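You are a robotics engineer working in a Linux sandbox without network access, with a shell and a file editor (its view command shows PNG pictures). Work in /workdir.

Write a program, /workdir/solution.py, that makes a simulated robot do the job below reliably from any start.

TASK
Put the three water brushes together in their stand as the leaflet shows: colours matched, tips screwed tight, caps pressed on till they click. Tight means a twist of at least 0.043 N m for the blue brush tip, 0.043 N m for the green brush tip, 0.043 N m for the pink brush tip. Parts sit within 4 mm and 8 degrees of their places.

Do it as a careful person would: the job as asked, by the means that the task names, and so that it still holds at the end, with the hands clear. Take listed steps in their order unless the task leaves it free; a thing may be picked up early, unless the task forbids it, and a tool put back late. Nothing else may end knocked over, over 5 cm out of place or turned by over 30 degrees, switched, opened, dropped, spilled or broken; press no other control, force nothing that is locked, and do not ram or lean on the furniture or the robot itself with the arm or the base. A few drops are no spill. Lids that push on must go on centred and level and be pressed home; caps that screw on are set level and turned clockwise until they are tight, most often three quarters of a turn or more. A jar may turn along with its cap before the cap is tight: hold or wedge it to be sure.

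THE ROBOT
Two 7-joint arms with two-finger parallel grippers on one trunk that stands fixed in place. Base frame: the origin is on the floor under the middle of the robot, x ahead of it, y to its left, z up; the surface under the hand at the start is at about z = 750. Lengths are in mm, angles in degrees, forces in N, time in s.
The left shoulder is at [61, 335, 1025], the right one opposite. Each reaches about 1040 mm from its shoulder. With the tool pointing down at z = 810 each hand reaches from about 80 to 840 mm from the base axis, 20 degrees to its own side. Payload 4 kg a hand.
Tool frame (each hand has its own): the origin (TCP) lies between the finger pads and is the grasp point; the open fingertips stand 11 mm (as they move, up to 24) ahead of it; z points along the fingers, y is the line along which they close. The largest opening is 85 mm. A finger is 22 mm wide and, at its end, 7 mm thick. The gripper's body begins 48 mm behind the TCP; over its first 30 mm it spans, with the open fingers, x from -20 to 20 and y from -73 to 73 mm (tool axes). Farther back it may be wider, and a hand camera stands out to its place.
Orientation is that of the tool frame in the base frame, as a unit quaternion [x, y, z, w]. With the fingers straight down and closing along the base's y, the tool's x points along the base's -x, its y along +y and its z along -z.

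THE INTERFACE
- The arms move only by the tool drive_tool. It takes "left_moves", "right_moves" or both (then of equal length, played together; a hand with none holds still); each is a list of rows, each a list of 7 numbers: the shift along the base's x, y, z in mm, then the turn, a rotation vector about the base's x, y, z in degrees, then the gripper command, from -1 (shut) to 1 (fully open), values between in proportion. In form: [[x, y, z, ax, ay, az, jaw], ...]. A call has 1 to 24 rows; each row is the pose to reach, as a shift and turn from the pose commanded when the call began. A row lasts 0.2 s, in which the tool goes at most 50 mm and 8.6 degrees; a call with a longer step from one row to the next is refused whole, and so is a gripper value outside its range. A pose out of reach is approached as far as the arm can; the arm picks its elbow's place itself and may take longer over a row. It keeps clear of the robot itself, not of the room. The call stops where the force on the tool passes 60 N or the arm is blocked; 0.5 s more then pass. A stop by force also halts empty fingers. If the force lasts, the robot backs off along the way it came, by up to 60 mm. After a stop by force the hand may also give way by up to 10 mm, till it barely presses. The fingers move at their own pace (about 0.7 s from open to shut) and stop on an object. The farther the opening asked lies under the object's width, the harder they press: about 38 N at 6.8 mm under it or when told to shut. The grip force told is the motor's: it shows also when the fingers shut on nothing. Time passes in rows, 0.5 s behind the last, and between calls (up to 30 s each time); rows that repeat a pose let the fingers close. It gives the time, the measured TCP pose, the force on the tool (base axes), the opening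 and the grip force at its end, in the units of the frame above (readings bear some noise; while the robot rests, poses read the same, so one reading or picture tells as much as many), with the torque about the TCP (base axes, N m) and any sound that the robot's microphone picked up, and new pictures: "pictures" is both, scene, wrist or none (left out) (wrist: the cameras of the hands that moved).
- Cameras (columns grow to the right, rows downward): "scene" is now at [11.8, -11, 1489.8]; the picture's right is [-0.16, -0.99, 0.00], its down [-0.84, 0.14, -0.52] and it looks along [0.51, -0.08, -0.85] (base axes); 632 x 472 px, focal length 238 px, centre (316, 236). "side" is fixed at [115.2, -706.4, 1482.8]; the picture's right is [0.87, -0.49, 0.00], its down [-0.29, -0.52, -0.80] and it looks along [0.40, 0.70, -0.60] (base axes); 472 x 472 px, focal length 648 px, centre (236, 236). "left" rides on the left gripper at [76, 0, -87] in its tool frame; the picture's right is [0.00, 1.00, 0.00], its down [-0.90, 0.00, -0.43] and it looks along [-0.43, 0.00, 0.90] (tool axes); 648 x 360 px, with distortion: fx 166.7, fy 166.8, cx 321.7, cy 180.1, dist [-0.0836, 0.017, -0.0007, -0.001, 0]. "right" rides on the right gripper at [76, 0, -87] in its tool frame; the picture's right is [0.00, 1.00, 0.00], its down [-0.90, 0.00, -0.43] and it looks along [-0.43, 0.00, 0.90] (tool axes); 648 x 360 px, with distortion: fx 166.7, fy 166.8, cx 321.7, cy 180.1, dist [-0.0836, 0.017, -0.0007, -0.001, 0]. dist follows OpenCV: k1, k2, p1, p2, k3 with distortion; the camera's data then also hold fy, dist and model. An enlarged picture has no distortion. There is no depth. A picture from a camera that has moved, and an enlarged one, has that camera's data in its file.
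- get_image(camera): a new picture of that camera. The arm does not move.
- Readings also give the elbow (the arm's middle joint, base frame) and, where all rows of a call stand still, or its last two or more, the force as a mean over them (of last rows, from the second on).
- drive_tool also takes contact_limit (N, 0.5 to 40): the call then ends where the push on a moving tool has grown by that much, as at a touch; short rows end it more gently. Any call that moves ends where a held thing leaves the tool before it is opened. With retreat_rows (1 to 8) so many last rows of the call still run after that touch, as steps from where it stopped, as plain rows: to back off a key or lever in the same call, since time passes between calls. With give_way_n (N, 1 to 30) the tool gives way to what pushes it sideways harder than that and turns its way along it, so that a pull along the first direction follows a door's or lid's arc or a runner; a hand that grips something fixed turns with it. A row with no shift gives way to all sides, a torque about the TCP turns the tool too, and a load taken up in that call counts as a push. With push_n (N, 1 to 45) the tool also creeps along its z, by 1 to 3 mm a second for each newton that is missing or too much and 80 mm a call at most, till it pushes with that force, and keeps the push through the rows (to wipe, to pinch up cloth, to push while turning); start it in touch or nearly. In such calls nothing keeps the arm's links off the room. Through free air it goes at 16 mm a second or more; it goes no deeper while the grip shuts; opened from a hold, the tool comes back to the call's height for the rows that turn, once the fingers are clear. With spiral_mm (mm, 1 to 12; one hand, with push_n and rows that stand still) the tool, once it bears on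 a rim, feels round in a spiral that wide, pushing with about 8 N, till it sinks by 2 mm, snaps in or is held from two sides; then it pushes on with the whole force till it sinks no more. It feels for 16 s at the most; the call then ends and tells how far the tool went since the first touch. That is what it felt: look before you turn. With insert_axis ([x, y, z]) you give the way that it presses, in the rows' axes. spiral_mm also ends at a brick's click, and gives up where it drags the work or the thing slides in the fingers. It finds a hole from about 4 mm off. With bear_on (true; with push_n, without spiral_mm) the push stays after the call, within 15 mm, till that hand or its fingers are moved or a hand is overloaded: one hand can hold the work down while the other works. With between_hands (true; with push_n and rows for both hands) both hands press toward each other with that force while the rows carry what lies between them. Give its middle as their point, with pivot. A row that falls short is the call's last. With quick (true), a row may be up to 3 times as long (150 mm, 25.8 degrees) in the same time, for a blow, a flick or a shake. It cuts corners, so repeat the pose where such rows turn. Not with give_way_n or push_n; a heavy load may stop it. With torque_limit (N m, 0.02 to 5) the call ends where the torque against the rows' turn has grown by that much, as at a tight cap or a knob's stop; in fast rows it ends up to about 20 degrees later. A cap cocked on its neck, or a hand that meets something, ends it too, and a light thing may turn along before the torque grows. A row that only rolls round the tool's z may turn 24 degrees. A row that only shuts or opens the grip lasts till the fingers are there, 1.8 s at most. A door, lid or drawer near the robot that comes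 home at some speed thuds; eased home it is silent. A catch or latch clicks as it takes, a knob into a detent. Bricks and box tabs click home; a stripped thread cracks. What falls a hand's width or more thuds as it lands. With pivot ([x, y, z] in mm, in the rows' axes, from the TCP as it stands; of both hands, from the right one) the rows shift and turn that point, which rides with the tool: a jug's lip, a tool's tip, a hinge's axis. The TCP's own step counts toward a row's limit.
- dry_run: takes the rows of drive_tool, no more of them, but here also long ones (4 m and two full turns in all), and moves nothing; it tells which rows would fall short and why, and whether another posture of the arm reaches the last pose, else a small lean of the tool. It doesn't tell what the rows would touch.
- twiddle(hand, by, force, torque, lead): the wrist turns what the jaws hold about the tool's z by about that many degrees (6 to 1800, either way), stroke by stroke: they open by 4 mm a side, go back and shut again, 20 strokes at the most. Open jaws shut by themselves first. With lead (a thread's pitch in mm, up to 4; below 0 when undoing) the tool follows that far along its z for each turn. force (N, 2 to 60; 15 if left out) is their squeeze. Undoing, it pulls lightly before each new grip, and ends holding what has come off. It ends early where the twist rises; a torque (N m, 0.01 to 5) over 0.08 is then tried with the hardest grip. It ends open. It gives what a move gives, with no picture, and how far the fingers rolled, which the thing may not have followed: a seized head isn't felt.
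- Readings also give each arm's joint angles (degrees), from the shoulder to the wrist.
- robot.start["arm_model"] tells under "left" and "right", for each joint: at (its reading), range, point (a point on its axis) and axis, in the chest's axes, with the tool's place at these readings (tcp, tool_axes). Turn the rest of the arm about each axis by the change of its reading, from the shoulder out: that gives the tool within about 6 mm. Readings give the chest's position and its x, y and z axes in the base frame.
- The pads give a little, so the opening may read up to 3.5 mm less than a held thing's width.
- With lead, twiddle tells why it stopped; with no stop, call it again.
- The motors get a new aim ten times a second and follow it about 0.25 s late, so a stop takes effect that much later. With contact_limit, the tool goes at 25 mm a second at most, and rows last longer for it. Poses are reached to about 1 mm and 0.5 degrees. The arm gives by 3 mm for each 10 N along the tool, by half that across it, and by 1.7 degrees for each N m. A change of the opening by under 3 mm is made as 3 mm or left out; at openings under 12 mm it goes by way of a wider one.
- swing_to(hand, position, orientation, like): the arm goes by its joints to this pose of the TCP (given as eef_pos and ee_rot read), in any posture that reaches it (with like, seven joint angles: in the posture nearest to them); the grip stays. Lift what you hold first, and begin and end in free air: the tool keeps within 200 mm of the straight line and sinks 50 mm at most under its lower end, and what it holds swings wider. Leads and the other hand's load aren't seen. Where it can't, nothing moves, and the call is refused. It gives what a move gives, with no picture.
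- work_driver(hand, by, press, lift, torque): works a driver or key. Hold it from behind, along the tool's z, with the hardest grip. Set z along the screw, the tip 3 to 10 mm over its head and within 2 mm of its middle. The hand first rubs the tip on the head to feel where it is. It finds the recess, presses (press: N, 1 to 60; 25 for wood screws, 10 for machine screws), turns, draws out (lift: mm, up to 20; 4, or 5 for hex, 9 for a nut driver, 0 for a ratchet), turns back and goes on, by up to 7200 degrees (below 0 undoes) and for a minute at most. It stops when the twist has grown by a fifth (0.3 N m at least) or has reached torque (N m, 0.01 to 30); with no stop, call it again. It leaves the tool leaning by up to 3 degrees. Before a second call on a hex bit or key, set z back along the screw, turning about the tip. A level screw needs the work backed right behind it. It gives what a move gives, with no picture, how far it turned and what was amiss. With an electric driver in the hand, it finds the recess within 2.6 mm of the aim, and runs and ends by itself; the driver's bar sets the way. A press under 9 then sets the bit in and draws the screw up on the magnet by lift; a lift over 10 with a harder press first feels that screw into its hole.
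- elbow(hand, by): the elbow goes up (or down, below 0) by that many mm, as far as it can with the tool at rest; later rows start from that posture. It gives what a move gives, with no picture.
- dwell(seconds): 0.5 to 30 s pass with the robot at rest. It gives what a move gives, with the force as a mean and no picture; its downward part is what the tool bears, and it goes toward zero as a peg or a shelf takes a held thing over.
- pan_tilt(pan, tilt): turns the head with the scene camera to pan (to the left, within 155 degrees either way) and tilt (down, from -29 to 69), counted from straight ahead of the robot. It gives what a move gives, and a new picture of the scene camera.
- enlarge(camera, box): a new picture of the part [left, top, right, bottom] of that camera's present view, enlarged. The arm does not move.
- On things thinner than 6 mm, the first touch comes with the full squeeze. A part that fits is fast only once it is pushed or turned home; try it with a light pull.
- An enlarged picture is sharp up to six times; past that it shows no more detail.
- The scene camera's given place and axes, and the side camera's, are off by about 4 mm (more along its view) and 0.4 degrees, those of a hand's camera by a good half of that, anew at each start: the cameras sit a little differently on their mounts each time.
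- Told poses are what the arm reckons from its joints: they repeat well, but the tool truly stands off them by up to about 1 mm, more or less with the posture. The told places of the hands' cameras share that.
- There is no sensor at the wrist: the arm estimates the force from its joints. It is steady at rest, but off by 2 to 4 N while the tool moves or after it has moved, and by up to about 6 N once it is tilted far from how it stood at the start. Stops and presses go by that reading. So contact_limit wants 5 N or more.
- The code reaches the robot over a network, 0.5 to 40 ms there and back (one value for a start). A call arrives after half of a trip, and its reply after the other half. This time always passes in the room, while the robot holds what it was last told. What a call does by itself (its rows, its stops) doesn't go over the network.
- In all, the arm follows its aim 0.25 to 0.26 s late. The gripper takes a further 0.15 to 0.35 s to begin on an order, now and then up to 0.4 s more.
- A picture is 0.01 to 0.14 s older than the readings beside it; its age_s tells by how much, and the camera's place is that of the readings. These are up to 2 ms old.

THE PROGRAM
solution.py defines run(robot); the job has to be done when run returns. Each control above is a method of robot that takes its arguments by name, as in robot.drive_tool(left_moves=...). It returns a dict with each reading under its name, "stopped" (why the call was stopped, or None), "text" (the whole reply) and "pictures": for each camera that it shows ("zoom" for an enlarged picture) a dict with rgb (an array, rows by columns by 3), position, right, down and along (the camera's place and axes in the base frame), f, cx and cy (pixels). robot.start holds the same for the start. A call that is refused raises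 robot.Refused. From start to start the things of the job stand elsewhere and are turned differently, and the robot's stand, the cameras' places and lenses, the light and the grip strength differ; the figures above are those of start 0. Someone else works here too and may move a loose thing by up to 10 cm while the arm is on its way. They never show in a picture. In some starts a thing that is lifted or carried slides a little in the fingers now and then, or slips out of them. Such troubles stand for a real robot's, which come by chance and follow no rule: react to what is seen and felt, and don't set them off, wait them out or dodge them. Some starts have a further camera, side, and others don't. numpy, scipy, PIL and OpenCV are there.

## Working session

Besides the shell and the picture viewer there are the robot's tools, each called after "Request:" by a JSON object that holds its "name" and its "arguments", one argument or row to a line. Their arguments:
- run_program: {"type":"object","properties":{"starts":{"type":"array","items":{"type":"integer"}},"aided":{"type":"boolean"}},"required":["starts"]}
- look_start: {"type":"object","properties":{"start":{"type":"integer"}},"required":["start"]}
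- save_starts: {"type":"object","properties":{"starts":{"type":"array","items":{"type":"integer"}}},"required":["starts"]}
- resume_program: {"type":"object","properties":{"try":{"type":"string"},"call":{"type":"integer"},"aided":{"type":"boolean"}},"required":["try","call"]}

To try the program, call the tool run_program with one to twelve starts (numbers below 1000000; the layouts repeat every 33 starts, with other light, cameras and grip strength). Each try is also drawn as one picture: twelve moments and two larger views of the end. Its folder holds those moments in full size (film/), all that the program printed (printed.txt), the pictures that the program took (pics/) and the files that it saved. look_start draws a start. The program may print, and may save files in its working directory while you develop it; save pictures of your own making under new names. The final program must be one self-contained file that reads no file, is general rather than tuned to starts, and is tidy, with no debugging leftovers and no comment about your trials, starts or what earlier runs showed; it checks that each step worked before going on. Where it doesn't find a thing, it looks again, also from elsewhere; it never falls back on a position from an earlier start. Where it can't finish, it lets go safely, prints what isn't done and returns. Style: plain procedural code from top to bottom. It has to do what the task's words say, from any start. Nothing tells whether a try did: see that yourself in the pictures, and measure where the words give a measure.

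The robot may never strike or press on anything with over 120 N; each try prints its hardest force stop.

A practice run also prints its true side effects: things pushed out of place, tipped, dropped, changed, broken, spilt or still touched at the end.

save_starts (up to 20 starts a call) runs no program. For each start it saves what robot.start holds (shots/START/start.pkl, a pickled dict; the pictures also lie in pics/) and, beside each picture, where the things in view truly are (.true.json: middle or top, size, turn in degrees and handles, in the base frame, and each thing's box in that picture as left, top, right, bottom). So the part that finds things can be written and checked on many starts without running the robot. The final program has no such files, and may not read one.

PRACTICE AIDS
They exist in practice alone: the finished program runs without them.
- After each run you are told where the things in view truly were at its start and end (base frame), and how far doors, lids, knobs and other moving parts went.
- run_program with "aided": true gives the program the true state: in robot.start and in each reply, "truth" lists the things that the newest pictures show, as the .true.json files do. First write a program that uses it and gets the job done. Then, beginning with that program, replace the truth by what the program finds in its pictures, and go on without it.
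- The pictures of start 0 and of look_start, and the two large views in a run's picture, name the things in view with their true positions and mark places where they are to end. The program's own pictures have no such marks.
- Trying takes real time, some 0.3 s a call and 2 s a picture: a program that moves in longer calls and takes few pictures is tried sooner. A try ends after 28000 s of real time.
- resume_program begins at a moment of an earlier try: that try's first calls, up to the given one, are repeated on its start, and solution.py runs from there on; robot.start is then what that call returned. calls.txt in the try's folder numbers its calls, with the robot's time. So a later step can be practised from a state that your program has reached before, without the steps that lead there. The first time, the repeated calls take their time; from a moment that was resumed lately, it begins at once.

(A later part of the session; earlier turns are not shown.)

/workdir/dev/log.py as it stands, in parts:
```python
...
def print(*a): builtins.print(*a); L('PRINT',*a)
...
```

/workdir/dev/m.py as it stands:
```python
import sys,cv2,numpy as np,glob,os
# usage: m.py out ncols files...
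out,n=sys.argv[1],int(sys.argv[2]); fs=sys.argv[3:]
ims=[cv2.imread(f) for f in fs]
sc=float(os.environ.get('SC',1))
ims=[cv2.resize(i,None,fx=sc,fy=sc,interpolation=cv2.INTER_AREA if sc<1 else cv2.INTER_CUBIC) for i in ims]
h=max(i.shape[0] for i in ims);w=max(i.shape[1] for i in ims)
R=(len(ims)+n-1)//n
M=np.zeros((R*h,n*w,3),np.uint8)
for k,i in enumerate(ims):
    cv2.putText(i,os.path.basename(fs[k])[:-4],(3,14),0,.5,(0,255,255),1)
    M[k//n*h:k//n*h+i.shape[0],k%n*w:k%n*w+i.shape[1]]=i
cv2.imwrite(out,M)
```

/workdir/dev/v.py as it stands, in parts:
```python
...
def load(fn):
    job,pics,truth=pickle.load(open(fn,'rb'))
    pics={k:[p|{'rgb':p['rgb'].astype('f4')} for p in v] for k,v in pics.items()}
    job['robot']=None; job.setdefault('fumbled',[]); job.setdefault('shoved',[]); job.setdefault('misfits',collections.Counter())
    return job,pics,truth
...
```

Request:
{"name": "run_program", "arguments": {
  "starts": [176,209,202,224,225,206,210,211,216,223,213,222],
  "aided": true
}}

```text
start 176: the program ran to its end; ended at 1874 s after 1320 calls; force stops 0; side effects: wb blue tip on the floor; picture: runs/046_start176/film.png
truly, at the start (base frame, mm): water brush stand middle [704.0, 50.0, 780.0], turned -50.0 degrees; blue brush barrel middle [601.0, -42.0, 770.0], turned 135.0 degrees; green brush barrel middle [636.0, -7.0, 770.0], turned 135.0 degrees; pink brush barrel middle [565.0, -77.0, 770.0], turned 135.0 degrees; blue brush tip middle [745.0, 105.0, 769.0], turned -36.0 degrees; water brush cap middle [828.0, -41.0, 771.0], turned -27.0 degrees; green brush tip middle [373.0, 36.0, 755.0], turned -114.0 degrees; water brush cap middle [713.0, -59.0, 771.0], turned 178.0 degrees; pink brush tip middle [434.0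, 17.0, 768.0], turned 131.0 degrees; water brush cap middle [517.0, 35.0, 771.0], turned -149.0 degrees; water brush drawing board middle [718.0, 81.0, 762.0], turned -45.0 degrees
truly, at the end (base frame, mm): water brush stand middle [702.0, 48.0, 780.0], turned -51.0 degrees; blue brush barrel middle [661.0, 99.0, 818.0], turned 39.0 degrees; green brush barrel middle [701.0, 48.0, 818.0], turned 36.0 degrees; pink brush barrel middle [742.0, -3.0, 818.0], turned 38.0 degrees; blue brush tip middle [244.0, 193.0, 6.0], turned 28.0 degrees; water brush cap middle [742.0, -3.0, 884.0], turned 148.0 degrees; green brush tip middle [701.0, 48.0, 881.0], turned -145.0 degrees; water brush cap middle [701.0, 48.0, 884.0], turned 150.0 degrees; pink brush tip middle [742.0, -3.0, 883.0], turned -96.0 degrees; water brush cap middle [517.0, 35.0, 771.0], turned -149.0 degrees
Clearing the way: the fingers missed the blue tip.
Clearing the way: the fingers missed the blue tip.
Clearing the way: the blue tip is not where it was seen.
The tip of the green brush: the green tip is not where it was seen.
The tip of the green brush: the fingers have no room at the green tip.
The tip of the blue brush: it was not found.
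The tip of the blue brush: it was not found.
The tip of the green brush: the fingers missed the green tip.
The tip of the green brush: the right hand did not get where it should: out of reach.
The tip of the blue brush: it was not found.
The tip of the blue brush: it was not found.
The tip of the blue brush: it was not found.
The tip of the blue brush: it was not found.
The tip of the blue brush: it was not found.
The tip of the blue brush: it was not found.
Not done: tip of the blue brush, cap of the blue brush.
robot time 1874, cpu 206, calls 1320

start 209: the program ran to its end; ended at 1277 s after 705 calls; force stops 0; side effects: none; picture: runs/046_start209/film.png
truly, at the start (base frame, mm): water brush stand middle [704.0, 50.0, 780.0], turned -50.0 degrees; blue brush barrel middle [601.0, -42.0, 770.0], turned 135.0 degrees; green brush barrel middle [636.0, -7.0, 770.0], turned 135.0 degrees; pink brush barrel middle [565.0, -77.0, 770.0], turned 135.0 degrees; blue brush tip middle [745.0, 105.0, 769.0], turned -36.0 degrees; water brush cap middle [828.0, -41.0, 771.0], turned -27.0 degrees; green brush tip middle [373.0, 36.0, 755.0], turned -114.0 degrees; water brush cap middle [713.0, -59.0, 771.0], turned 178.0 degrees; pink brush tip middle [434.0, 17.0, 768.0], turned 131.0 degrees; water brush cap middle [517.0, 35.0, 771.0], turned -149.0 degrees
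truly, at the end (base frame, mm): water brush stand middle [702.0, 49.0, 780.0], turned -51.0 degrees; blue brush barrel middle [661.0, 100.0, 818.0], turned 37.0 degrees; green brush barrel middle [701.0, 49.0, 818.0], turned 39.0 degrees; pink brush barrel middle [742.0, -1.0, 818.0], turned 38.0 degrees; blue brush tip middle [661.0, 100.0, 879.0], turned 112.0 degrees; water brush cap middle [661.0, 100.0, 884.0], turned 71.0 degrees; green brush tip middle [701.0, 49.0, 881.0], turned -110.0 degrees; water brush cap middle [701.0, 49.0, 884.0], turned 140.0 degrees; pink brush tip middle [743.0, -1.0, 883.0], turned -81.0 degrees; water brush cap middle [743.0, -1.0, 884.0], turned 176.0 degrees
The tip of the green brush: the fingers have no room at the green tip.
All three brushes are together.
robot time 1277, cpu 107, calls 704

start 202: the program ran to its end; ended at 902 s after 442 calls; force stops 0; side effects: none; picture: runs/046_start202/film.png
truly, at the start (base frame, mm): water brush stand middle [470.0, 150.0, 780.0], turned -90.0 degrees; blue brush barrel middle [345.0, 146.0, 770.0], turned 89.0 degrees; green brush barrel middle [395.0, 146.0, 770.0], turned 89.0 degrees; pink brush barrel middle [295.0, 146.0, 770.0], turned 89.0 degrees; blue brush tip middle [554.0, 273.0, 769.0], turned -20.0 degrees; water brush cap middle [377.0, 67.0, 771.0], turned 36.0 degrees; green brush tip middle [235.0, 306.0, 756.0], turned -10.0 degrees; water brush cap middle [458.0, 11.0, 771.0], turned -112.0 degrees; pink brush tip middle [371.0, 242.0, 768.0], turned 142.0 degrees; water brush cap middle [314.0, 56.0, 771.0], turned 53.0 degrees; leaflet middle [672.0, 150.0, 895.0], turned -90.0 degrees; water brush drawing board middle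 [515.0, 150.0, 762.0], turned -90.0 degrees
truly, at the end (base frame, mm): water brush stand middle [470.0, 150.0, 780.0], turned -90.0 degrees; blue brush barrel middle [470.0, 215.0, 818.0], turned -93.0 degrees; green brush barrel middle [470.0, 150.0, 818.0], turned -92.0 degrees; pink brush barrel middle [470.0, 85.0, 818.0], turned 88.0 degrees; blue brush tip middle [470.0, 215.0, 879.0], turned 89.0 degrees; water brush cap middle [470.0, 150.0, 884.0], turned -9.0 degrees; green brush tip middle [470.0, 150.0, 881.0], turned -106.0 degrees; water brush cap middle [470.0, 215.0, 884.0], turned -9.0 degrees; pink brush tip middle [470.0, 85.0, 883.0], turned -79.0 degrees; water brush cap middle [470.0, 85.0, 884.0], turned -165.0 degrees
All three brushes are together.
robot time 902, cpu 65, calls 442

start 224: the program ran to its end; ended at 1117 s after 529 calls; force stops 0; side effects: none; picture: runs/046_start224/film.png
truly, at the start (base frame, mm): water brush stand middle [446.0, -6.0, 780.0], turned -88.0 degrees; blue brush barrel middle [295.0, 45.0, 770.0], turned 91.0 degrees; green brush barrel middle [345.0, 45.0, 770.0], turned 91.0 degrees; pink brush barrel middle [245.0, 45.0, 770.0], turned 91.0 degrees; blue brush tip middle [327.0, 216.0, 769.0], turned -167.0 degrees; water brush cap middle [249.0, -131.0, 771.0], turned -70.0 degrees; green brush tip middle [217.0, -3.0, 768.0], turned -77.0 degrees; water brush cap middle [339.0, -70.0, 771.0], turned 119.0 degrees; pink brush tip middle [192.0, 266.0, 755.0], turned 138.0 degrees; water brush cap middle [243.0, -82.0, 771.0], turned 139.0 degrees; leaflet middle [622.0, 50.0, 895.0], turned -90.0 degrees; water brush drawing board middle [465.0, 50.0, 762.0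], turned -90.0 degrees
truly, at the end (base frame, mm): water brush stand middle [446.0, -6.0, 780.0], turned -88.0 degrees; blue brush barrel middle [443.0, 59.0, 818.0], turned -90.0 degrees; green brush barrel middle [446.0, -6.0, 818.0], turned -89.0 degrees; pink brush barrel middle [449.0, -71.0, 818.0], turned 90.0 degrees; blue brush tip middle [443.0, 59.0, 879.0], turned 119.0 degrees; water brush cap middle [449.0, -71.0, 884.0], turned 136.0 degrees; green brush tip middle [446.0, -6.0, 881.0], turned -134.0 degrees; water brush cap middle [446.0, -6.0, 884.0], turned 107.0 degrees; pink brush tip middle [449.0, -71.0, 883.0], turned -76.0 degrees; water brush cap middle [443.0, 59.0, 884.0], turned 32.0 degrees
The tip of the pink brush: the fingers have no room at the pink tip.
The cap of the pink brush: no free way for the left arm.
All three brushes are together.
robot time 1117, cpu 76, calls 527

start 225: the program ran to its end; ended at 1020 s after 511 calls; force stops 0; side effects: none; picture: runs/046_start225/film.png
truly, at the start (base frame, mm): water brush stand middle [420.0, 50.0, 780.0], turned -90.0 degrees; blue brush barrel middle [295.0, 45.0, 770.0], turned 89.0 degrees; green brush barrel middle [345.0, 45.0, 770.0], turned 89.0 degrees; pink brush barrel middle [245.0, 45.0, 770.0], turned 89.0 degrees; blue brush tip middle [330.0, 154.0, 769.0], turned 163.0 degrees; water brush cap middle [259.0, 174.0, 771.0], turned 128.0 degrees; green brush tip middle [193.0, 125.0, 755.0], turned 121.0 degrees; water brush cap middle [500.0, -29.0, 771.0], turned 142.0 degrees; pink brush tip middle [497.0, 40.0, 768.0], turned 119.0 degrees; water brush cap middle [216.0, -97.0, 771.0], turned -43.0 degrees; leaflet middle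 [622.0, 50.0, 895.0], turned -90.0 degrees; water brush drawing board middle [465.0, 50.0, 762.0], turned -90.0 degrees
truly, at the end (base frame, mm): water brush stand middle [401.0, -18.0, 780.0], turned -90.0 degrees; blue brush barrel middle [401.0, 48.0, 818.0], turned -92.0 degrees; green brush barrel middle [401.0, -18.0, 818.0], turned -91.0 degrees; pink brush barrel middle [401.0, -83.0, 818.0], turned 87.0 degrees; blue brush tip middle [401.0, 48.0, 879.0], turned -45.0 degrees; water brush cap middle [401.0, -83.0, 884.0], turned 118.0 degrees; green brush tip middle [401.0, -18.0, 881.0], turned -48.0 degrees; water brush cap middle [401.0, -18.0, 884.0], turned 117.0 degrees; pink brush tip middle [401.0, -83.0, 883.0], turned -63.0 degrees; water brush cap middle [401.0, 48.0, 884.0], turned -46.0 degrees
All three brushes are together.
robot time 1020, cpu 79, calls 503

start 206: the program ran to its end; ended at 969 s after 483 calls; force stops 0; side effects: none; picture: runs/046_start206/film.png
truly, at the start (base frame, mm): water brush stand middle [470.0, 200.0, 780.0], turned -90.0 degrees; blue brush barrel middle [345.0, 196.0, 770.0], turned 89.0 degrees; green brush barrel middle [395.0, 196.0, 770.0], turned 89.0 degrees; pink brush barrel middle [295.0, 196.0, 770.0], turned 89.0 degrees; blue brush tip middle [427.0, 333.0, 769.0], turned -9.0 degrees; water brush cap middle [551.0, 106.0, 771.0], turned 150.0 degrees; green brush tip middle [377.0, 390.0, 768.0], turned -103.0 degrees; water brush cap middle [355.0, 117.0, 771.0], turned -89.0 degrees; pink brush tip middle [472.0, 443.0, 755.0], turned 136.0 degrees; water brush cap middle [258.0, 235.0, 771.0], turned 16.0 degrees; water brush drawing board middle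 [515.0, 200.0, 762.0], turned -90.0 degrees; leaflet middle [672.0, 200.0, 895.0], turned -90.0 degrees
truly, at the end (base frame, mm): water brush stand middle [470.0, 200.0, 780.0], turned -90.0 degrees; blue brush barrel middle [470.0, 265.0, 818.0], turned -93.0 degrees; green brush barrel middle [470.0, 201.0, 818.0], turned -91.0 degrees; pink brush barrel middle [470.0, 135.0, 818.0], turned 88.0 degrees; blue brush tip middle [470.0, 265.0, 879.0], turned 87.0 degrees; water brush cap middle [470.0, 201.0, 884.0], turned 9.0 degrees; green brush tip middle [470.0, 201.0, 881.0], turned -141.0 degrees; water brush cap middle [470.0, 265.0, 884.0], turned -15.0 degrees; pink brush tip middle [470.0, 135.0, 883.0], turned -46.0 degrees; water brush cap middle [470.0, 135.0, 884.0], turned -175.0 degrees
All three brushes are together.
robot time 969, cpu 78, calls 483

start 210: the program ran to its end; ended at 1065 s after 515 calls; force stops 0; side effects: none; picture: runs/046_start210/film.png
truly, at the start (base frame, mm): water brush stand middle [470.0, 0.0, 780.0], turned -90.0 degrees; blue brush barrel middle [345.0, -4.0, 770.0], turned 89.0 degrees; green brush barrel middle [395.0, -4.0, 770.0], turned 89.0 degrees; pink brush barrel middle [295.0, -4.0, 770.0], turned 89.0 degrees; blue brush tip middle [361.0, 137.0, 769.0], turned 97.0 degrees; water brush cap middle [312.0, -170.0, 771.0], turned 61.0 degrees; green brush tip middle [276.0, -89.0, 767.0], turned 119.0 degrees; water brush cap middle [473.0, -153.0, 771.0], turned 132.0 degrees; pink brush tip middle [537.0, 242.0, 755.0], turned 50.0 degrees; water brush cap middle [267.0, -207.0, 771.0], turned -96.0 degrees; leaflet middle [672.0, 0.0, 895.0], turned -90.0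 degrees; water brush drawing board middle [515.0, 0.0, 762.0], turned -90.0 degrees
truly, at the end (base frame, mm): water brush stand middle [470.0, 0.0, 780.0], turned -90.0 degrees; blue brush barrel middle [470.0, 65.0, 818.0], turned -92.0 degrees; green brush barrel middle [470.0, 0.0, 818.0], turned 89.0 degrees; pink brush barrel middle [470.0, -65.0, 818.0], turned -1.0 degrees; blue brush tip middle [470.0, 65.0, 879.0], turned -44.0 degrees; water brush cap middle [470.0, 65.0, 884.0], turned 45.0 degrees; green brush tip middle [470.0, 0.0, 881.0], turned -75.0 degrees; water brush cap middle [470.0, 0.0, 884.0], turned 76.0 degrees; pink brush tip middle [470.0, -65.0, 883.0], turned 83.0 degrees; water brush cap middle [470.0, -65.0, 884.0], turned 136.0 degrees
The tip of the pink brush: the left hand did not get where it should: stopped in row 3 (left hand): the held thing left the tool; the commanded pose is now the measured one.
The tip of the pink brush: the fingers have no room at the pink tip.
All three brushes are together.
robot time 1065, cpu 85, calls 515

start 211: the program ran to its end; ended at 934 s after 462 calls; force stops 0; side effects: none; picture: runs/046_start211/film.png
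truly, at the start (base frame, mm): water brush stand middle [436.0, 7.0, 780.0], turned 100.0 degrees; blue brush barrel middle [295.0, -5.0, 770.0], turned 90.0 degrees; green brush barrel middle [345.0, -5.0, 770.0], turned 90.0 degrees; pink brush barrel middle [245.0, -5.0, 770.0], turned 90.0 degrees; blue brush tip middle [491.0, 243.0, 756.0], turned 172.0 degrees; water brush cap middle [272.0, -111.0, 771.0], turned 146.0 degrees; green brush tip middle [298.0, 66.0, 768.0], turned -180.0 degrees; water brush cap middle [468.0, -231.0, 771.0], turned -155.0 degrees; pink brush tip middle [350.0, -98.0, 768.0], turned 85.0 degrees; water brush cap middle [462.0, -168.0, 771.0], turned -155.0 degrees; leaflet middle [622.0, 0.0, 895.0], turned -90.0 degrees; water brush drawing board middle [465.0, 0.0, 762.0], turned -90.0 degrees
truly, at the end (base frame, mm): water brush stand middle [436.0, 7.0, 780.0], turned 100.0 degrees; blue brush barrel middle [447.0, -57.0, 818.0], turned 8.0 degrees; green brush barrel middle [436.0, 7.0, 818.0], turned -83.0 degrees; pink brush barrel middle [425.0, 71.0, 818.0], turned -82.0 degrees; blue brush tip middle [447.0, -57.0, 879.0], turned 83.0 degrees; water brush cap middle [447.0, -57.0, 884.0], turned -140.0 degrees; green brush tip middle [436.0, 7.0, 881.0], turned -67.0 degrees; water brush cap middle [425.0, 71.0, 884.0], turned -43.0 degrees; pink brush tip middle [425.0, 71.0, 883.0], turned -35.0 degrees; water brush cap middle [436.0, 7.0, 884.0], turned -162.0 degrees
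All three brushes are together.
robot time 934, cpu 69, calls 462

start 216: the program ran to its end; ended at 985 s after 484 calls; force stops 0; side effects: none; picture: runs/046_start216/film.png
truly, at the start (base frame, mm): water brush stand middle [520.0, 50.0, 780.0], turned -90.0 degrees; blue brush barrel middle [395.0, 46.0, 770.0], turned 89.0 degrees; green brush barrel middle [445.0, 46.0, 770.0], turned 89.0 degrees; pink brush barrel middle [345.0, 46.0, 770.0], turned 89.0 degrees; blue brush tip middle [431.0, 292.0, 761.0], turned 127.0 degrees; water brush cap middle [452.0, -116.0, 771.0], turned 57.0 degrees; green brush tip middle [596.0, 212.0, 767.0], turned -31.0 degrees; water brush cap middle [583.0, 47.0, 771.0], turned 143.0 degrees; pink brush tip middle [461.0, 204.0, 767.0], turned -157.0 degrees; water brush cap middle [547.0, -135.0, 771.0], turned -108.0 degrees; leaflet middle [722.0, 50.0, 895.0], turned -90.0 degrees; water brush drawing board middle [565.0, 50.0, 762.0], turned -90.0 degrees
truly, at the end (base frame, mm): water brush stand middle [520.0, 50.0, 780.0], turned -90.0 degrees; blue brush barrel middle [520.0, 115.0, 818.0], turned -93.0 degrees; green brush barrel middle [520.0, 50.0, 818.0], turned -92.0 degrees; pink brush barrel middle [520.0, -15.0, 818.0], turned 88.0 degrees; blue brush tip middle [520.0, 115.0, 879.0], turned 96.0 degrees; water brush cap middle [520.0, -15.0, 884.0], turned -146.0 degrees; green brush tip middle [520.0, 50.0, 881.0], turned 45.0 degrees; water brush cap middle [520.0, 50.0, 884.0], turned 105.0 degrees; pink brush tip middle [520.0, -15.0, 883.0], turned 75.0 degrees; water brush cap middle [520.0, 115.0, 884.0], turned -33.0 degrees
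Clearing the way: the cap is not where it was seen.
The barrel of the blue brush: the left hand did not get where it should: stopped in row 3 (left hand): the held thing left the tool; the commanded pose is now the measured one.
All three brushes are together.
robot time 985, cpu 74, calls 484

start 223: the program ran to its end; ended at 1021 s after 498 calls; force stops 0; side effects: none; picture: runs/046_start223/film.png
truly, at the start (base frame, mm): water brush stand middle [464.0, 98.0, 780.0], turned 96.0 degrees; blue brush barrel middle [295.0, 45.0, 770.0], turned 92.0 degrees; green brush barrel middle [345.0, 45.0, 770.0], turned 92.0 degrees; pink brush barrel middle [245.0, 45.0, 770.0], turned 92.0 degrees; blue brush tip middle [405.0, 294.0, 760.0], turned 136.0 degrees; water brush cap middle [495.0, -120.0, 771.0], turned -178.0 degrees; green brush tip middle [225.0, 170.0, 767.0], turned 6.0 degrees; water brush cap middle [209.0, -161.0, 771.0], turned -162.0 degrees; pink brush tip middle [486.0, -34.0, 767.0], turned 93.0 degrees; water brush cap middle [215.0, 101.0, 771.0], turned 119.0 degrees; leaflet middle [622.0, 50.0, 895.0], turned -90.0 degrees; water brush drawing board middle [465.0, 50.0, 762.0], turned -90.0 degrees
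truly, at the end (base frame, mm): water brush stand middle [464.0, 98.0, 780.0], turned 96.0 degrees; blue brush barrel middle [471.0, 34.0, 818.0], turned 94.0 degrees; green brush barrel middle [464.0, 98.0, 818.0], turned -88.0 degrees; pink brush barrel middle [458.0, 163.0, 818.0], turned -86.0 degrees; blue brush tip middle [471.0, 34.0, 879.0], turned 86.0 degrees; water brush cap middle [464.0, 98.0, 884.0], turned 109.0 degrees; green brush tip middle [464.0, 98.0, 881.0], turned -178.0 degrees; water brush cap middle [458.0, 163.0, 884.0], turned -26.0 degrees; pink brush tip middle [458.0, 163.0, 883.0], turned 62.0 degrees; water brush cap middle [471.0, 34.0, 884.0], turned 141.0 degrees
All three brushes are together.
robot time 1021, cpu 78, calls 498

start 213: the program ran to its end; ended at 953 s after 466 calls; force stops 0; side effects: none; picture: runs/046_start213/film.png
truly, at the start (base frame, mm): water brush stand middle [614.0, -7.0, 780.0], turned 93.0 degrees; blue brush barrel middle [445.0, -4.0, 770.0], turned 92.0 degrees; green brush barrel middle [495.0, -4.0, 770.0], turned 92.0 degrees; pink brush barrel middle [395.0, -4.0, 770.0], turned 92.0 degrees; blue brush tip middle [367.0, 209.0, 769.0], turned -75.0 degrees; water brush cap middle [376.0, -264.0, 759.0], turned 38.0 degrees; green brush tip middle [572.0, 259.0, 756.0], turned 104.0 degrees; water brush cap middle [668.0, -244.0, 759.0], turned -91.0 degrees; pink brush tip middle [574.0, 139.0, 767.0], turned -92.0 degrees; water brush cap middle [588.0, -225.0, 771.0], turned -54.0 degrees; water brush drawing board middle [615.0, 0.0, 762.0], turned -90.0 degrees; leaflet middle [772.0, 0.0, 895.0], turned -90.0 degrees
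truly, at the end (base frame, mm): water brush stand middle [614.0, -7.0, 780.0], turned 93.0 degrees; blue brush barrel middle [617.0, -72.0, 818.0], turned 92.0 degrees; green brush barrel middle [614.0, -7.0, 818.0], turned -88.0 degrees; pink brush barrel middle [611.0, 58.0, 818.0], turned -88.0 degrees; blue brush tip middle [617.0, -72.0, 879.0], turned -89.0 degrees; water brush cap middle [611.0, 58.0, 884.0], turned -24.0 degrees; green brush tip middle [614.0, -7.0, 881.0], turned 76.0 degrees; water brush cap middle [617.0, -72.0, 884.0], turned -148.0 degrees; pink brush tip middle [611.0, 58.0, 883.0], turned 61.0 degrees; water brush cap middle [614.0, -7.0, 884.0], turned 169.0 degrees
All three brushes are together.
robot time 953, cpu 63, calls 466

start 222: the program ran to its end; ended at 958 s after 466 calls; force stops 0; side effects: none; picture: runs/046_start222/film.png
truly, at the start (base frame, mm): water brush stand middle [535.0, 181.0, 780.0], turned -104.0 degrees; blue brush barrel middle [395.0, 146.0, 770.0], turned 90.0 degrees; green brush barrel middle [445.0, 146.0, 770.0], turned 90.0 degrees; pink brush barrel middle [345.0, 146.0, 770.0], turned 90.0 degrees; blue brush tip middle [534.0, 405.0, 756.0], turned -137.0 degrees; water brush cap middle [385.0, -81.0, 771.0], turned 136.0 degrees; green brush tip middle [332.0, 234.0, 767.0], turned 38.0 degrees; water brush cap middle [335.0, -42.0, 771.0], turned -93.0 degrees; pink brush tip middle [441.0, 303.0, 767.0], turned 130.0 degrees; water brush cap middle [568.0, -75.0, 771.0], turned 25.0 degrees; water brush drawing board middle [565.0, 150.0, 762.0], turned -90.0 degrees; leaflet middle [722.0, 150.0, 895.0], turned -90.0 degrees
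truly, at the end (base frame, mm): water brush stand middle [538.0, 120.0, 780.0], turned -104.0 degrees; blue brush barrel middle [554.0, 183.0, 818.0], turned -105.0 degrees; green brush barrel middle [537.0, 120.0, 818.0], turned -106.0 degrees; pink brush barrel middle [521.0, 56.0, 818.0], turned 74.0 degrees; blue brush tip middle [554.0, 183.0, 879.0], turned -74.0 degrees; water brush cap middle [554.0, 183.0, 884.0], turned 75.0 degrees; green brush tip middle [537.0, 120.0, 881.0], turned 59.0 degrees; water brush cap middle [521.0, 57.0, 884.0], turned -164.0 degrees; pink brush tip middle [521.0, 57.0, 883.0], turned -60.0 degrees; water brush cap middle [537.0, 120.0, 884.0], turned 57.0 degrees
All three brushes are together.
robot time 958, cpu 77, calls 465
```

```bash
cd /workdir; ls -d runs/04[3-6]* | tr '\n' ' '; echo; ls -la --time-style=full-iso -d runs/044* runs/045* 2>/dev/null | head -30; ls -la --time-style=full-iso dev/src; grep -vE "watch|twiddle" runs/046_start176/log.txt | cut -c1-190 | head -50
```

```text
runs/043_start86 runs/043_start96 runs/046_start176 runs/046_start202 runs/046_start206 runs/046_start209 runs/046_start210 runs/046_start211 runs/046_start213 runs/046_start216 runs/046_start222 runs/046_start223 runs/046_start224 runs/046_start225 
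total 136
drwxr-xr-x 2 agent agent  4096 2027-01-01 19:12:48.211957946 +0000 .
drwxr-xr-x 3 agent agent  4096 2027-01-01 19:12:48.217364910 +0000 ..
-rw-r--r-- 1 agent agent  3515 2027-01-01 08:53:54.344648094 +0000 10_head.py
-rw-r--r-- 1 agent agent  6998 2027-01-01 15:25:26.070997434 +0000 15_things.py
-rw-r--r-- 1 agent agent  8757 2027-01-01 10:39:07.743999516 +0000 20_arms.py
-rw-r--r-- 1 agent agent  9148 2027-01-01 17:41:20.996597637 +0000 30_move.py
-rw-r--r-- 1 agent agent 16874 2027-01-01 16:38:48.156875389 +0000 40_see.py
-rw-r--r-- 1 agent agent 10531 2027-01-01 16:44:05.216324097 +0000 50_find.py
-rw-r--r-- 1 agent agent 11807 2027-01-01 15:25:26.071505884 +0000 60_survey.py
-rw-r--r-- 1 agent agent 18774 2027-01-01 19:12:48.206817783 +0000 70_plan.py
-rw-r--r-- 1 agent agent 20268 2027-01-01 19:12:48.211957946 +0000 80_work.py
-rw-r--r-- 1 agent agent  5078 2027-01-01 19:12:48.207575233 +0000 90_main.py
  12.2 c15    find stand True ('0.55', 'err[3.3 3.  0. ] tilt 0/0')
  18.2 c23    find stand True ('0.62', 'err[-0.8 -0.1  0. ] tilt 0/0')
  18.2 c23   survey missing [] board z 762.0 err[-0.5  0.5 -1.4] tilt 0/0
  37.5 c26   examine cap 0.78 err[-0.2  0.1  0.2] tilt 88/90
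  37.5 c26   plan cap left t20 r-8 f-1 s24 b4.0 o13 134
  52.5 c32   examine blue tip 0.84 err[ 0.2  1.3 -0.5] tilt 85/91
  52.5 c32   plan blue tip NONE
  52.5 c32   plan blue tip left t-15 r0 f1 s33 b5.0 o4 119
  61.2 c38    second look blue tip 0.87 err[0.4 1.4 0.3] tilt 90/91 [0.2 0.  0. ]
  61.2 c38    revised t-15 r0 f1 s33 b5.0 o4
  67.6 c42    not held: width 4.0 [0.4, 2.0, -1.1] [752.5, 101.2, 790.3] [752.8 101.2 790.7]
  67.6 c42   take SETBACK the fingers missed the blue tip
  67.6 c42   PRINT Clearing the way: the fingers missed the blue tip.
  73.9 c48   examine blue tip 0.82 err[1.3 1.7 0.4] tilt 88/91
  73.9 c48   plan blue tip NONE
  73.9 c48   plan blue tip left t-15 r0 f1 s23 b3.0 o4 131
  79.1 c52    second look blue tip 0.88 err[1.2 1.6 0.5] tilt 90/91 [-0.  -0.2 -0. ]
  79.1 c52    revised t0 r0 f1 s33 b5.0 o0
  87.0 c57    not held: width 2.9 [-0.9, 0.8, 0.0] [750.1, 104.2, 788.3] [750.3 104.4 788.8]
  87.0 c57   take SETBACK the fingers missed the blue tip
  87.0 c57   PRINT Clearing the way: the fingers missed the blue tip.
  96.3 c64   examine SETBACK the blue tip is not where it was seen
  96.3 c64   PRINT Clearing the way: the blue tip is not where it was seen.
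 104.2 c69   examine cap 0.63 err[0.8 0.4 0.9] tilt 89/90
 104.2 c69   plan cap right t30 r0 f1 s32 b8.0 o13 147
 112.0 c74   examine green barrel 0.82 err[0.7 1.2 0.5] tilt 90/90
 112.0 c74   plan green barrel right t20 r0 f1 s60 b6.0 o13 179
 136.4 c83    second look green barrel 0.85 err[-0.6  1.5  0.3] tilt 90/90 [-1.3  0.1 -0.4]
 136.4 c83    revised t20 r0 f1 s60 b6.0 o13
 145.0 c89   taken green barrel w 16.0 f 19.9 [-53.8   0.   42.5] [ 9.4 -0.  -3.4]
 169.4 c106  set on green
 169.4 c108   check green ['0.81'] err[-0.4  0.5 -1. ] tilt 0/0
 169.4 c108  DONE barrel green
 177.4 c113  examine blue barrel 0.82 err[-1.3 -0.   0.1] tilt 91/90
 177.4 c113  plan blue barrel right t20 r0 f1 s60 b6.0 o13 152
 191.6 c118   second look blue barrel 0.86 err[-1.4  0.9 -0.5] tilt 91/90 [-0.1  0.9 -0.4]
 191.6 c118   revised t20 r0 f1 s60 b5.0 o13
 200.2 c124  taken blue barrel w 16.0 f 20.3 [-52.6  -0.   42.3] [ 9.4  0.  -3.4]
 228.7 c141  set on blue
 228.7 c143   check blue ['0.88'] err[-0.4  0.5 -0.1] tilt 0/0
 228.7 c143  DONE barrel blue
 235.6 c148  examine pink barrel 0.85 err[-0.1 -0.  -1.2] tilt 91/90
 235.6 c148  plan pink barrel right t40 r0 f1 s60 b4.5 o13 121
 240.8 c152   second look pink barrel 0.86 err[-0.9  1.  -0.3] tilt 90/90 [-0.7  0.9  0.5]
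 240.8 c152   revised t40 r0 f1 s60 b5.0 o13
 248.9 c158  taken pink barrel w 16.0 f 19.3 [-38.9  -0.   59.6] [ 7.7 -0.  -6.4]
 271.8 c169   witness True [ -0.4 179.1 214.7]
 287.3 c181  set on pink
 287.3 c183   check pink ['0.82'] err[-0.6  0.9 -0.4] tilt 0/0
 287.3 c183  DONE barrel pink
```

```bash
cd /workdir && P=runs/046_start176/pics; ls $P | grep png | sed -n 20,50p | tr '\n' ' '; cat > /tmp/t.py <<'E'
import pickle,glob,numpy as np,cv2
for f in sorted(glob.glob('runs/046_start176/00[3-6]*.pkl')):
    job,pics,T=pickle.load(open(f,'rb'))
    print(f,[(t['centre'],t['yaw'],t['tilt']) for t in T if 'blue brush tip' in t['name']])
E
python3 /tmp/t.py; grep -E "green tip|plan shove" runs/046_start176/log.txt | grep -v watch | cut -c1-200 | head -50; echo; grep -E "green tip|blue tip|plan shove" runs/046_start209/log.txt | grep -v watch | cut -c1-200 | head -50
```

```text
023_zoom.png 024_zoom.png 025_zoom.png 028_zoom.png 029_zoom.png 036_zoom.png 037_zoom.png 043_zoom.png 044_zoom.png 055_zoom.png 056_zoom.png 060_zoom.png 061_zoom.png 075_zoom.png 076_zoom.png 081_zoom.png 082_zoom.png 087_zoom.png 088_zoom.png 099_zoom.png 1000_zoom.png 1004_zoom.png 1005_zoom.png 1006_zoom.png 1007_zoom.png 100_zoom.png 1014_zoom.png 1015_zoom.png 1016_zoom.png 1020_zoom.png 1021_zoom.png runs/046_start176/0032_examine.pkl [([745.0, 105.0, 769.0], -36.0, 91)]
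runs/046_start176/0042_fail.pkl [([740.0, 113.0, 769.0], 41.0, 91)]
runs/046_start176/0048_examine.pkl [([740.0, 113.0, 769.0], 41.0, 91)]
runs/046_start176/0057_fail.pkl [([735.0, 121.0, 769.0], 43.0, 90)]
runs/046_start176/0064_fail.pkl [([672.0, 184.0, 813.0], 46.0, 90)]
runs/046_start176/0069_examine.pkl [([864.0, 34.0, 840.0], -52.0, 109)]
 499.8 c310  examine green tip 0.83 err[-1.7 -0.4 -1.3] tilt 105/102
 499.8 c310  plan green tip NONE
 499.8 c310  plan green tip left t-15 r23 f1 s-4 b2.5 o13 196
 519.2 c317   second look green tip 0.85 err[-0.  -0.3  2.1] tilt 103/102 [1.6 0.3 0.2]
 527.5 c323  taken green tip w 10.1 f 0.1 [ 3.5 -0.  21.8] [ 9.7 -0.   2.6]
 551.8 c334  examine SETBACK the green tip is not where it was seen
 551.8 c334  PRINT The tip of the green brush: the green tip is not where it was seen.
 557.5 c340  check_brush SETBACK the green tip is not in its place
 574.0 c353  examine green tip 0.82 err[-0.5 -0.5  0.7] tilt 102/91
 574.0 c353  plan green tip NONE
 574.0 c353  plan green tip left t30 r23 f1 s1 b2.5 o13 132
 591.1 c360   second look green tip 0.84 err[0.2 0.6 0.9] tilt 91/91 [0.4 1.2 0.9]
 591.1 c360  take SETBACK the fingers have no room at the green tip
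 591.1 c360  PRINT The tip of the green brush: the fingers have no room at the green tip.
 798.4 c536  examine green tip 0.84 err[-0.7 -0.3  0.3] tilt 93/91
 798.4 c536  plan green tip NONE
 798.4 c536  plan green tip right t0 r5 f1 s33 b2.0 o4 135
 814.8 c541   second look green tip 0.88 err[-0.5 -0.1  1.8] tilt 90/91 [-0.1  0.2  0.3]
 823.0 c546  take SETBACK the fingers missed the green tip
 823.0 c546  PRINT The tip of the green brush: the fingers missed the green tip.
 829.0 c552  examine green tip 0.80 err[-0.6  1.  -1.6] tilt 103/102
 829.0 c552  plan green tip NONE
 829.0 c552  plan green tip right t30 r0 f1 s-4 b5.0 o13 64
 829.0 c552  plan shove green tip [367.4  42.  753.4] ('right', 'push', array([-19. ,  23.2,  -0. ]), array([  0.,   0., -10.]), array([ 0.,  0., 10.]), -101)
 849.6 c558   second look green tip 0.87 err[-0.1  0.2 -0.5] tilt 102/102 [ 0.6 -1.1  0.2]
1061.8 c741  examine green tip 0.85 err[-1.  -0.8 -1.6] tilt 106/102
1061.8 c741  plan green tip right t40 r8 f-1 s7 b3.0 o8 154
1068.9 c747   second look green tip 0.88 err[-1.3 -0.3  0.5] tilt 105/102 [-0.5  0.3  0.5]
1078.3 c754  taken green tip w 12.7 f 20.3 [-3.1  0.  26.9] [-7.6  0.  -6.5]

  57.5 c35   examine blue tip 0.83 err[-1.1  1.2 -0.4] tilt 92/91
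  57.5 c35   plan blue tip NONE
  57.5 c35   plan blue tip left t-15 r-5 f1 s12 b3.5 o8 124
  65.9 c41    second look blue tip 0.87 err[-0.7  1.4 -1. ] tilt 91/91 [ 0.4  0.2 -0.1]
  76.0 c47   taken blue tip w 13.2 f 21.8 [-16.5   0.   20. ] [ 9.7 -0.   2.6]
  89.4 c56   examine blue tip 0.83 err[-0.1  0.3 -1. ] tilt 88/91
  89.4 c56   plan blue tip left t30 r0 f1 s9 b4.0 o13 86
 311.7 c189  examine blue tip 0.84 err[-0.2  0.  -0.8] tilt 88/91
 311.7 c189  plan blue tip left t30 r0 f1 s9 b4.0 o13 86
 318.9 c195   second look blue tip 0.89 err[ 0.3  0.7 -0.2] tilt 90/91 [0.5 0.6 1. ]
 327.6 c201  taken blue tip w 12.9 f 24.4 [-1.7  0.  26.2] [ 8.7 -0.  -5. ]
 706.6 c368  examine green tip 0.84 err[-0.4 -0.  -1.7] tilt 106/102
 706.6 c368  plan green tip NONE
 706.6 c368  plan green tip left t-15 r23 f1 s-4 b2.5 o13 176
 716.1 c372   second look green tip 0.87 err[-0.6  0.9 -0.8] tilt 102/102 [-0.2  0.8  0.2]
 716.1 c372  take SETBACK the fingers have no room at the green tip
 716.1 c372  PRINT The tip of the green brush: the fingers have no room at the green tip.
 721.9 c377  examine green tip 0.80 err[-0.9  0.6 -2. ] tilt 105/102
 721.9 c377  plan green tip NONE
 721.9 c377  plan green tip NONE
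 721.9 c377  plan shove green tip [372.1  36.6 753. ] ('left', 'push', array([-35.2,  42.2,  -0. ]), array([  0.,   0., -10.]), array([ 0.,  0., 10.]), -109)
 737.8 c383   second look green tip 0.87 err[-0.1  0.2 -1. ] tilt 102/102 [ 1.1 -0.7  0.3]
 754.0 c395  examine green tip 0.85 err[ 0.3  0.2 -1.5] tilt 106/102
 754.0 c395  plan green tip right t40 r0 f-1 s7 b5.0 o13 157
 776.2 c404   second look green tip 0.89 err[ 0.3  0.1 -0.2] tilt 103/102 [ 0.1 -0.3  0.4]
 785.0 c410  taken green tip w 12.9 f 23.6 [-0.9 -0.  25.5] [-7.6  0.  -6.4]
```

```bash
cd /workdir && for r in runs/046_start2*; do echo "== $r"; grep -E "revised.* s(19|23|26|29|33|-4|1) |revised.* b[12]\.|plan shove|SETBACK|searched" -A1 $r/log.txt | grep -E "revised|plan shove|SETBACK|taken|examine" | cut -c1-150; done; grep -h "taken" runs/03[4-9]*/log.txt runs/04*/log.txt | sed 's/.* f \([0-9.]*\) .*/\1/' | sort -n | head -8 | tr '\n' ' '; P=runs/046_start176/pics; python3 dev/m.py dev/o.png 3 $P/036_zoom.png $P/043_zoom.png $P/055_zoom.png $P/060_zoom.png $P/075_zoom.png $P/081_zoom.png
```

```text
== runs/046_start202
== runs/046_start206
 530.3 c241   revised t0 r0 f1 s-4 b2.0 o4
 539.6 c247  taken pink tip w 12.3 f 18.6 [ 4.3  0.  22.7] [10.   0.  -0.1]
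== runs/046_start209
 716.1 c372  take SETBACK the fingers have no room at the green tip
 721.9 c377  plan shove green tip [372.1  36.6 753. ] ('left', 'push', array([-35.2,  42.2,  -0. ]), array([  0.,   0., -10.]), array([ 0.,  0., 10.])
 754.0 c395  examine green tip 0.85 err[ 0.3  0.2 -1.5] tilt 106/102
== runs/046_start210
 552.5 c248   revised t0 r-23 f1 s-4 b1.0 o8
 560.7 c253  take SETBACK the left hand did not get where it should: stopped in row 3 (left hand): the held thing left the tool; the commanded pose is
 570.0 c262  check_brush SETBACK the pink tip is not in its place
 592.0 c279  take SETBACK the fingers have no room at the pink tip
 598.2 c284  plan shove pink tip [533.8 238.7 756.3] ('left', 'roll', array([ 1.5, 14.9, -0. ]), array([  0.,   0., -10.]), array([ 0.,  0., 10.]), -1
 625.3 c300  examine pink tip 0.79 err[-0.1  0.3  0.5] tilt 97/100
== runs/046_start211
 524.7 c241  plan shove blue tip [489.6 242.4 756.7] ('left', 'roll', array([ 2.2, 14.8, -0. ]), array([-0.4, -2.6, -9.7]), array([0.4, 2.6, 9.7]), -1
 556.8 c258  examine blue tip 0.83 err[-0.6 -1.2  0.2] tilt 89/93
== runs/046_start213
 775.2 c351   revised t0 r-23 f1 s32 b1.0 o4
 785.8 c358  taken cap w 18.5 f 17.2 [-31.9  -0.   22.4] [10.  0.  0.]
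== runs/046_start216
  40.0 c32   examine SETBACK the cap is not where it was seen
 122.3 c92   take SETBACK the left hand did not get where it should: stopped in row 3 (left hand): the held thing left the tool; the commanded pose is
 409.9 c214   revised t15 r0 f1 s-4 b7.0 o13
 418.7 c220  taken green tip w 12.3 f 17.9 [ 4.2  0.  18.9] [ 9.7  0.  -2.6]
== runs/046_start222
== runs/046_start223
  50.0 c31    revised t-15 r0 f1 s1 b8.0 o13
  59.1 c37   taken pink tip w 12.9 f 16.3 [-0.7  0.  18.9] [ 9.7 -0.   2.6]
== runs/046_start224
 590.3 c265  take SETBACK the fingers have no room at the pink tip
 627.7 c283   revised t-30 r-10 f1 s1 b2.5 o4
 636.0 c289  taken pink tip w 13.2 f 18.7 [-8.5  0.  22.2] [ 8.7 -0.   5. ]
1005.1 c465  take SETBACK no free way for the left arm
== runs/046_start225
  42.8 c31   plan shove green barrel [344.   43.6 769.5] ('left', 'push', array([ -22.8, -158.4,    0. ]), array([  0.,   0., -10.]), array([ 0.,  0.,
  90.3 c55   examine green barrel 0.80 err[ 0.3 -0.1  0.5] tilt 90/90
 589.5 c277   revised t15 r0 f1 s-4 b3.0 o8
 599.1 c284  taken green tip w 12.9 f 17.8 [ 8.9 -0.  21.9] [ 9.7 -0.  -2.6]
0.1 4.9 5.0 5.0 5.3 5.6 6.5 7.1 
```

View /workdir/dev/o.png

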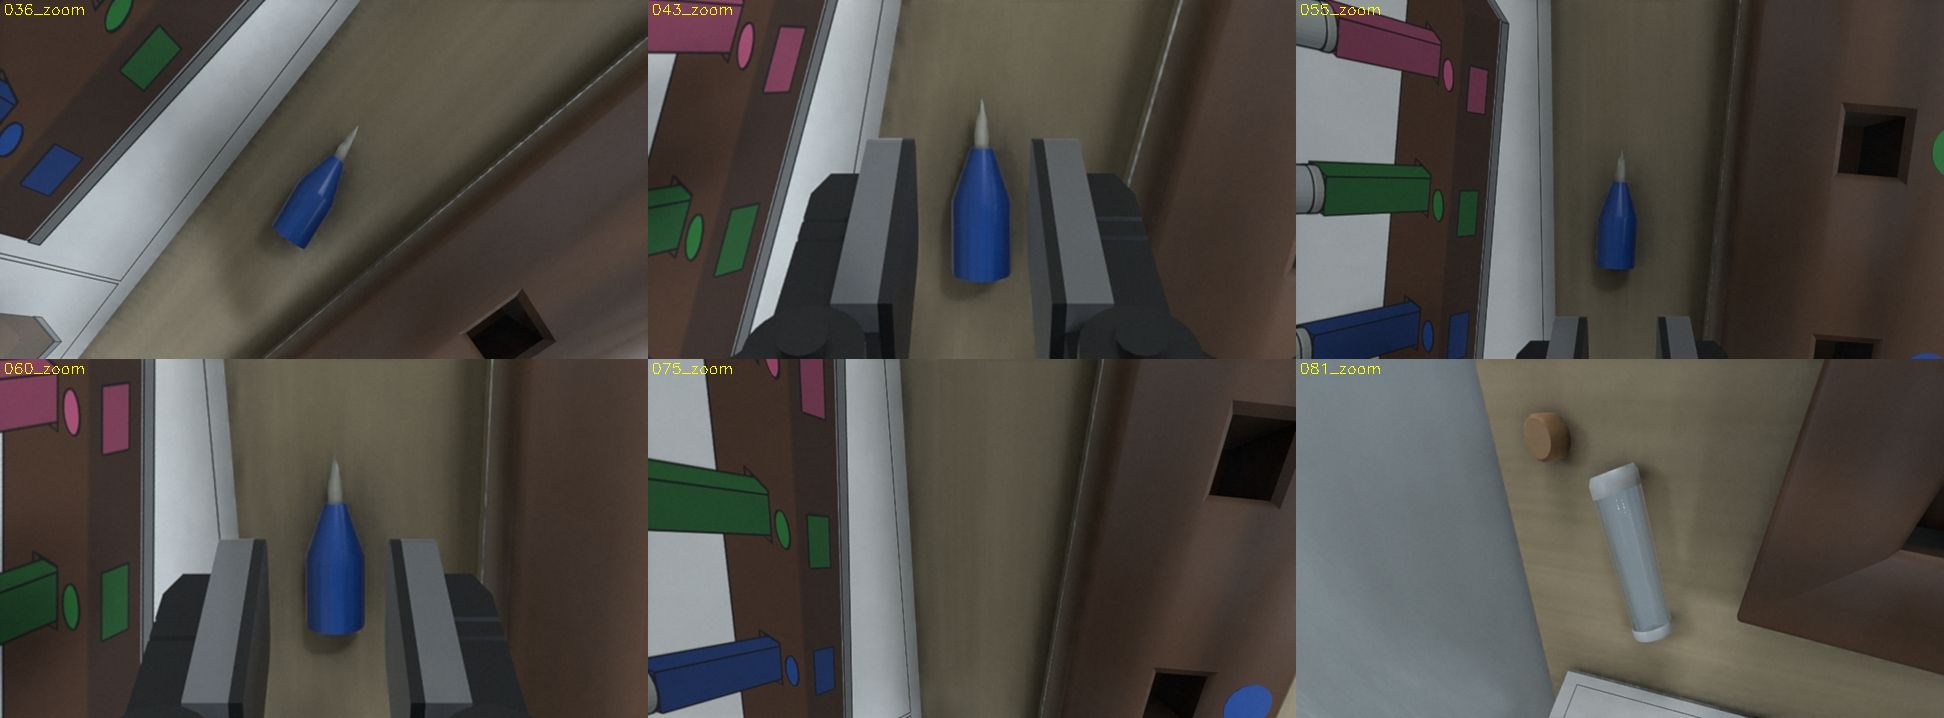

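```bash
cd /workdir && python3 - <<'E'
import glob,re
for f in sorted(glob.glob('runs/03[2-9]*/log.txt')+glob.glob('runs/04[0-26]*/log.txt')):
    L=open(f).read().split('\n')
    for i,l in enumerate(L):
        m=re.search(r"plan shove (.*?) \[.*?\] \('\w+', '(\w+)', array\((\[.*?\])",l)
        if m:
            nxt=[re.sub(r'^\s*\S+ c\d+\s+','',x)[:48] for x in L[i+1:] if re.search(r'SETBACK|taken|plan shove',x)][:1]
            print(f[5:-8],m.group(1),m.group(2),re.sub(r'\s+','',m.group(3)),'->',nxt)
E
grep -hE "taken .* f [0-7]\.[0-9] " runs/03[4-9]*/log.txt runs/04*/log.txt | cut -c1-90
```

```text
032_start46 blue tip roll [2.2,14.8,-0.] -> ['taken blue tip w 12.4 f 16.8 [-3.1  0.  28.3] [ ']
033_start46 blue tip roll [-4.5,14.3,-0.] -> ['taken blue tip w 12.8 f 18.6 [ 2.   0.  28.1] [ ']
034_start45 pink tip roll [-0.3,15.,0.] -> ['taken pink tip w 13.3 f 16.8 [-8.8 -0.  18.8] [1']
034_start77 green tip push [-40.7,37.,-0.] -> ['taken green tip w 12.7 f 18.7 [ 0.4  0.  27.1] [']
034_start79 blue tip roll [2.2,14.8,-0.] -> ['taken blue tip w 12.9 f 17.5 [ 0.3  0.  27.3] [ ']
037_start74 green barrel push [-0.5,85.,-0.] -> ['taken green barrel w 16.0 f 18.0 [-40.1   0.   4']
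040_start110 green tip push [-32.5,44.4,-0.] -> ['taken green tip w 12.7 f 17.6 [ 0.2 -0.  27.4] [']
040_start28 cap push [-3.6,-119.9,-0.] -> ['taken cap w 18.8 f 16.0 [-31.3   0.   25.5] [ 9.']
041_start143 green tip push [-36.6,41.1,-0.] -> ['taken green tip w 12.4 f 19.7 [ 1.   0.  27.8] [']
041_start60 green barrel push [-22.,-158.5,0.] -> ['taken green barrel w 15.8 f 17.0 [-31.7  -0.   6']
046_start176 green tip push [-19.,23.2,-0.] -> ['do_step SETBACK the right hand did not get where']
046_start209 green tip push [-35.2,42.2,-0.] -> ['taken green tip w 12.9 f 23.6 [-0.9 -0.  25.5] [']
046_start210 pink tip roll [1.5,14.9,-0.] -> ['taken pink tip w 12.9 f 17.9 [-0.   0.  27.5] [-']
046_start211 blue tip roll [2.2,14.8,-0.] -> ['taken blue tip w 13.2 f 20.1 [ 0.3 -0.  24.8] [ ']
046_start225 green barrel push [-22.8,-158.4,0.] -> ['taken green barrel w 16.0 f 16.1 [-54.    0.   5']
  56.8 c37   taken green tip w 12.9 f 6.5 [-7.6 -0.  24.7] [ 9.7  0.  -2.6]
 417.0 c232  taken blue tip w 12.9 f 7.4 [-2.1  0.  26. ] [ 8.7  0.  -5. ]
 580.8 c284  taken pink tip w 12.9 f 7.1 [-3.6 -0.  26. ] [-6.4  0.  -7.7]
 412.0 c210  taken blue tip w 12.7 f 5.0 [-9.1 -0.  19.9] [10. -0. -0.]
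 633.2 c287  taken pink tip w 12.7 f 4.9 [-7.3 -0.  18.9] [10.  0.  0.]
 294.8 c205  taken blue tip w 12.4 f 5.0 [-1.7 -0.  25.8] [ 8.6  0.  -5. ]
 480.5 c261  taken pink tip w 12.8 f 5.3 [ 9.  -0.  23.3] [-9.9 -0.  -1.7]
 842.7 c401  taken cap w 18.0 f 5.6 [-23.8  -0.   36. ] [ 8.7  0.  -5. ]
 527.5 c323  taken green tip w 10.1 f 0.1 [ 3.5 -0.  21.8] [ 9.7 -0.   2.6]
```

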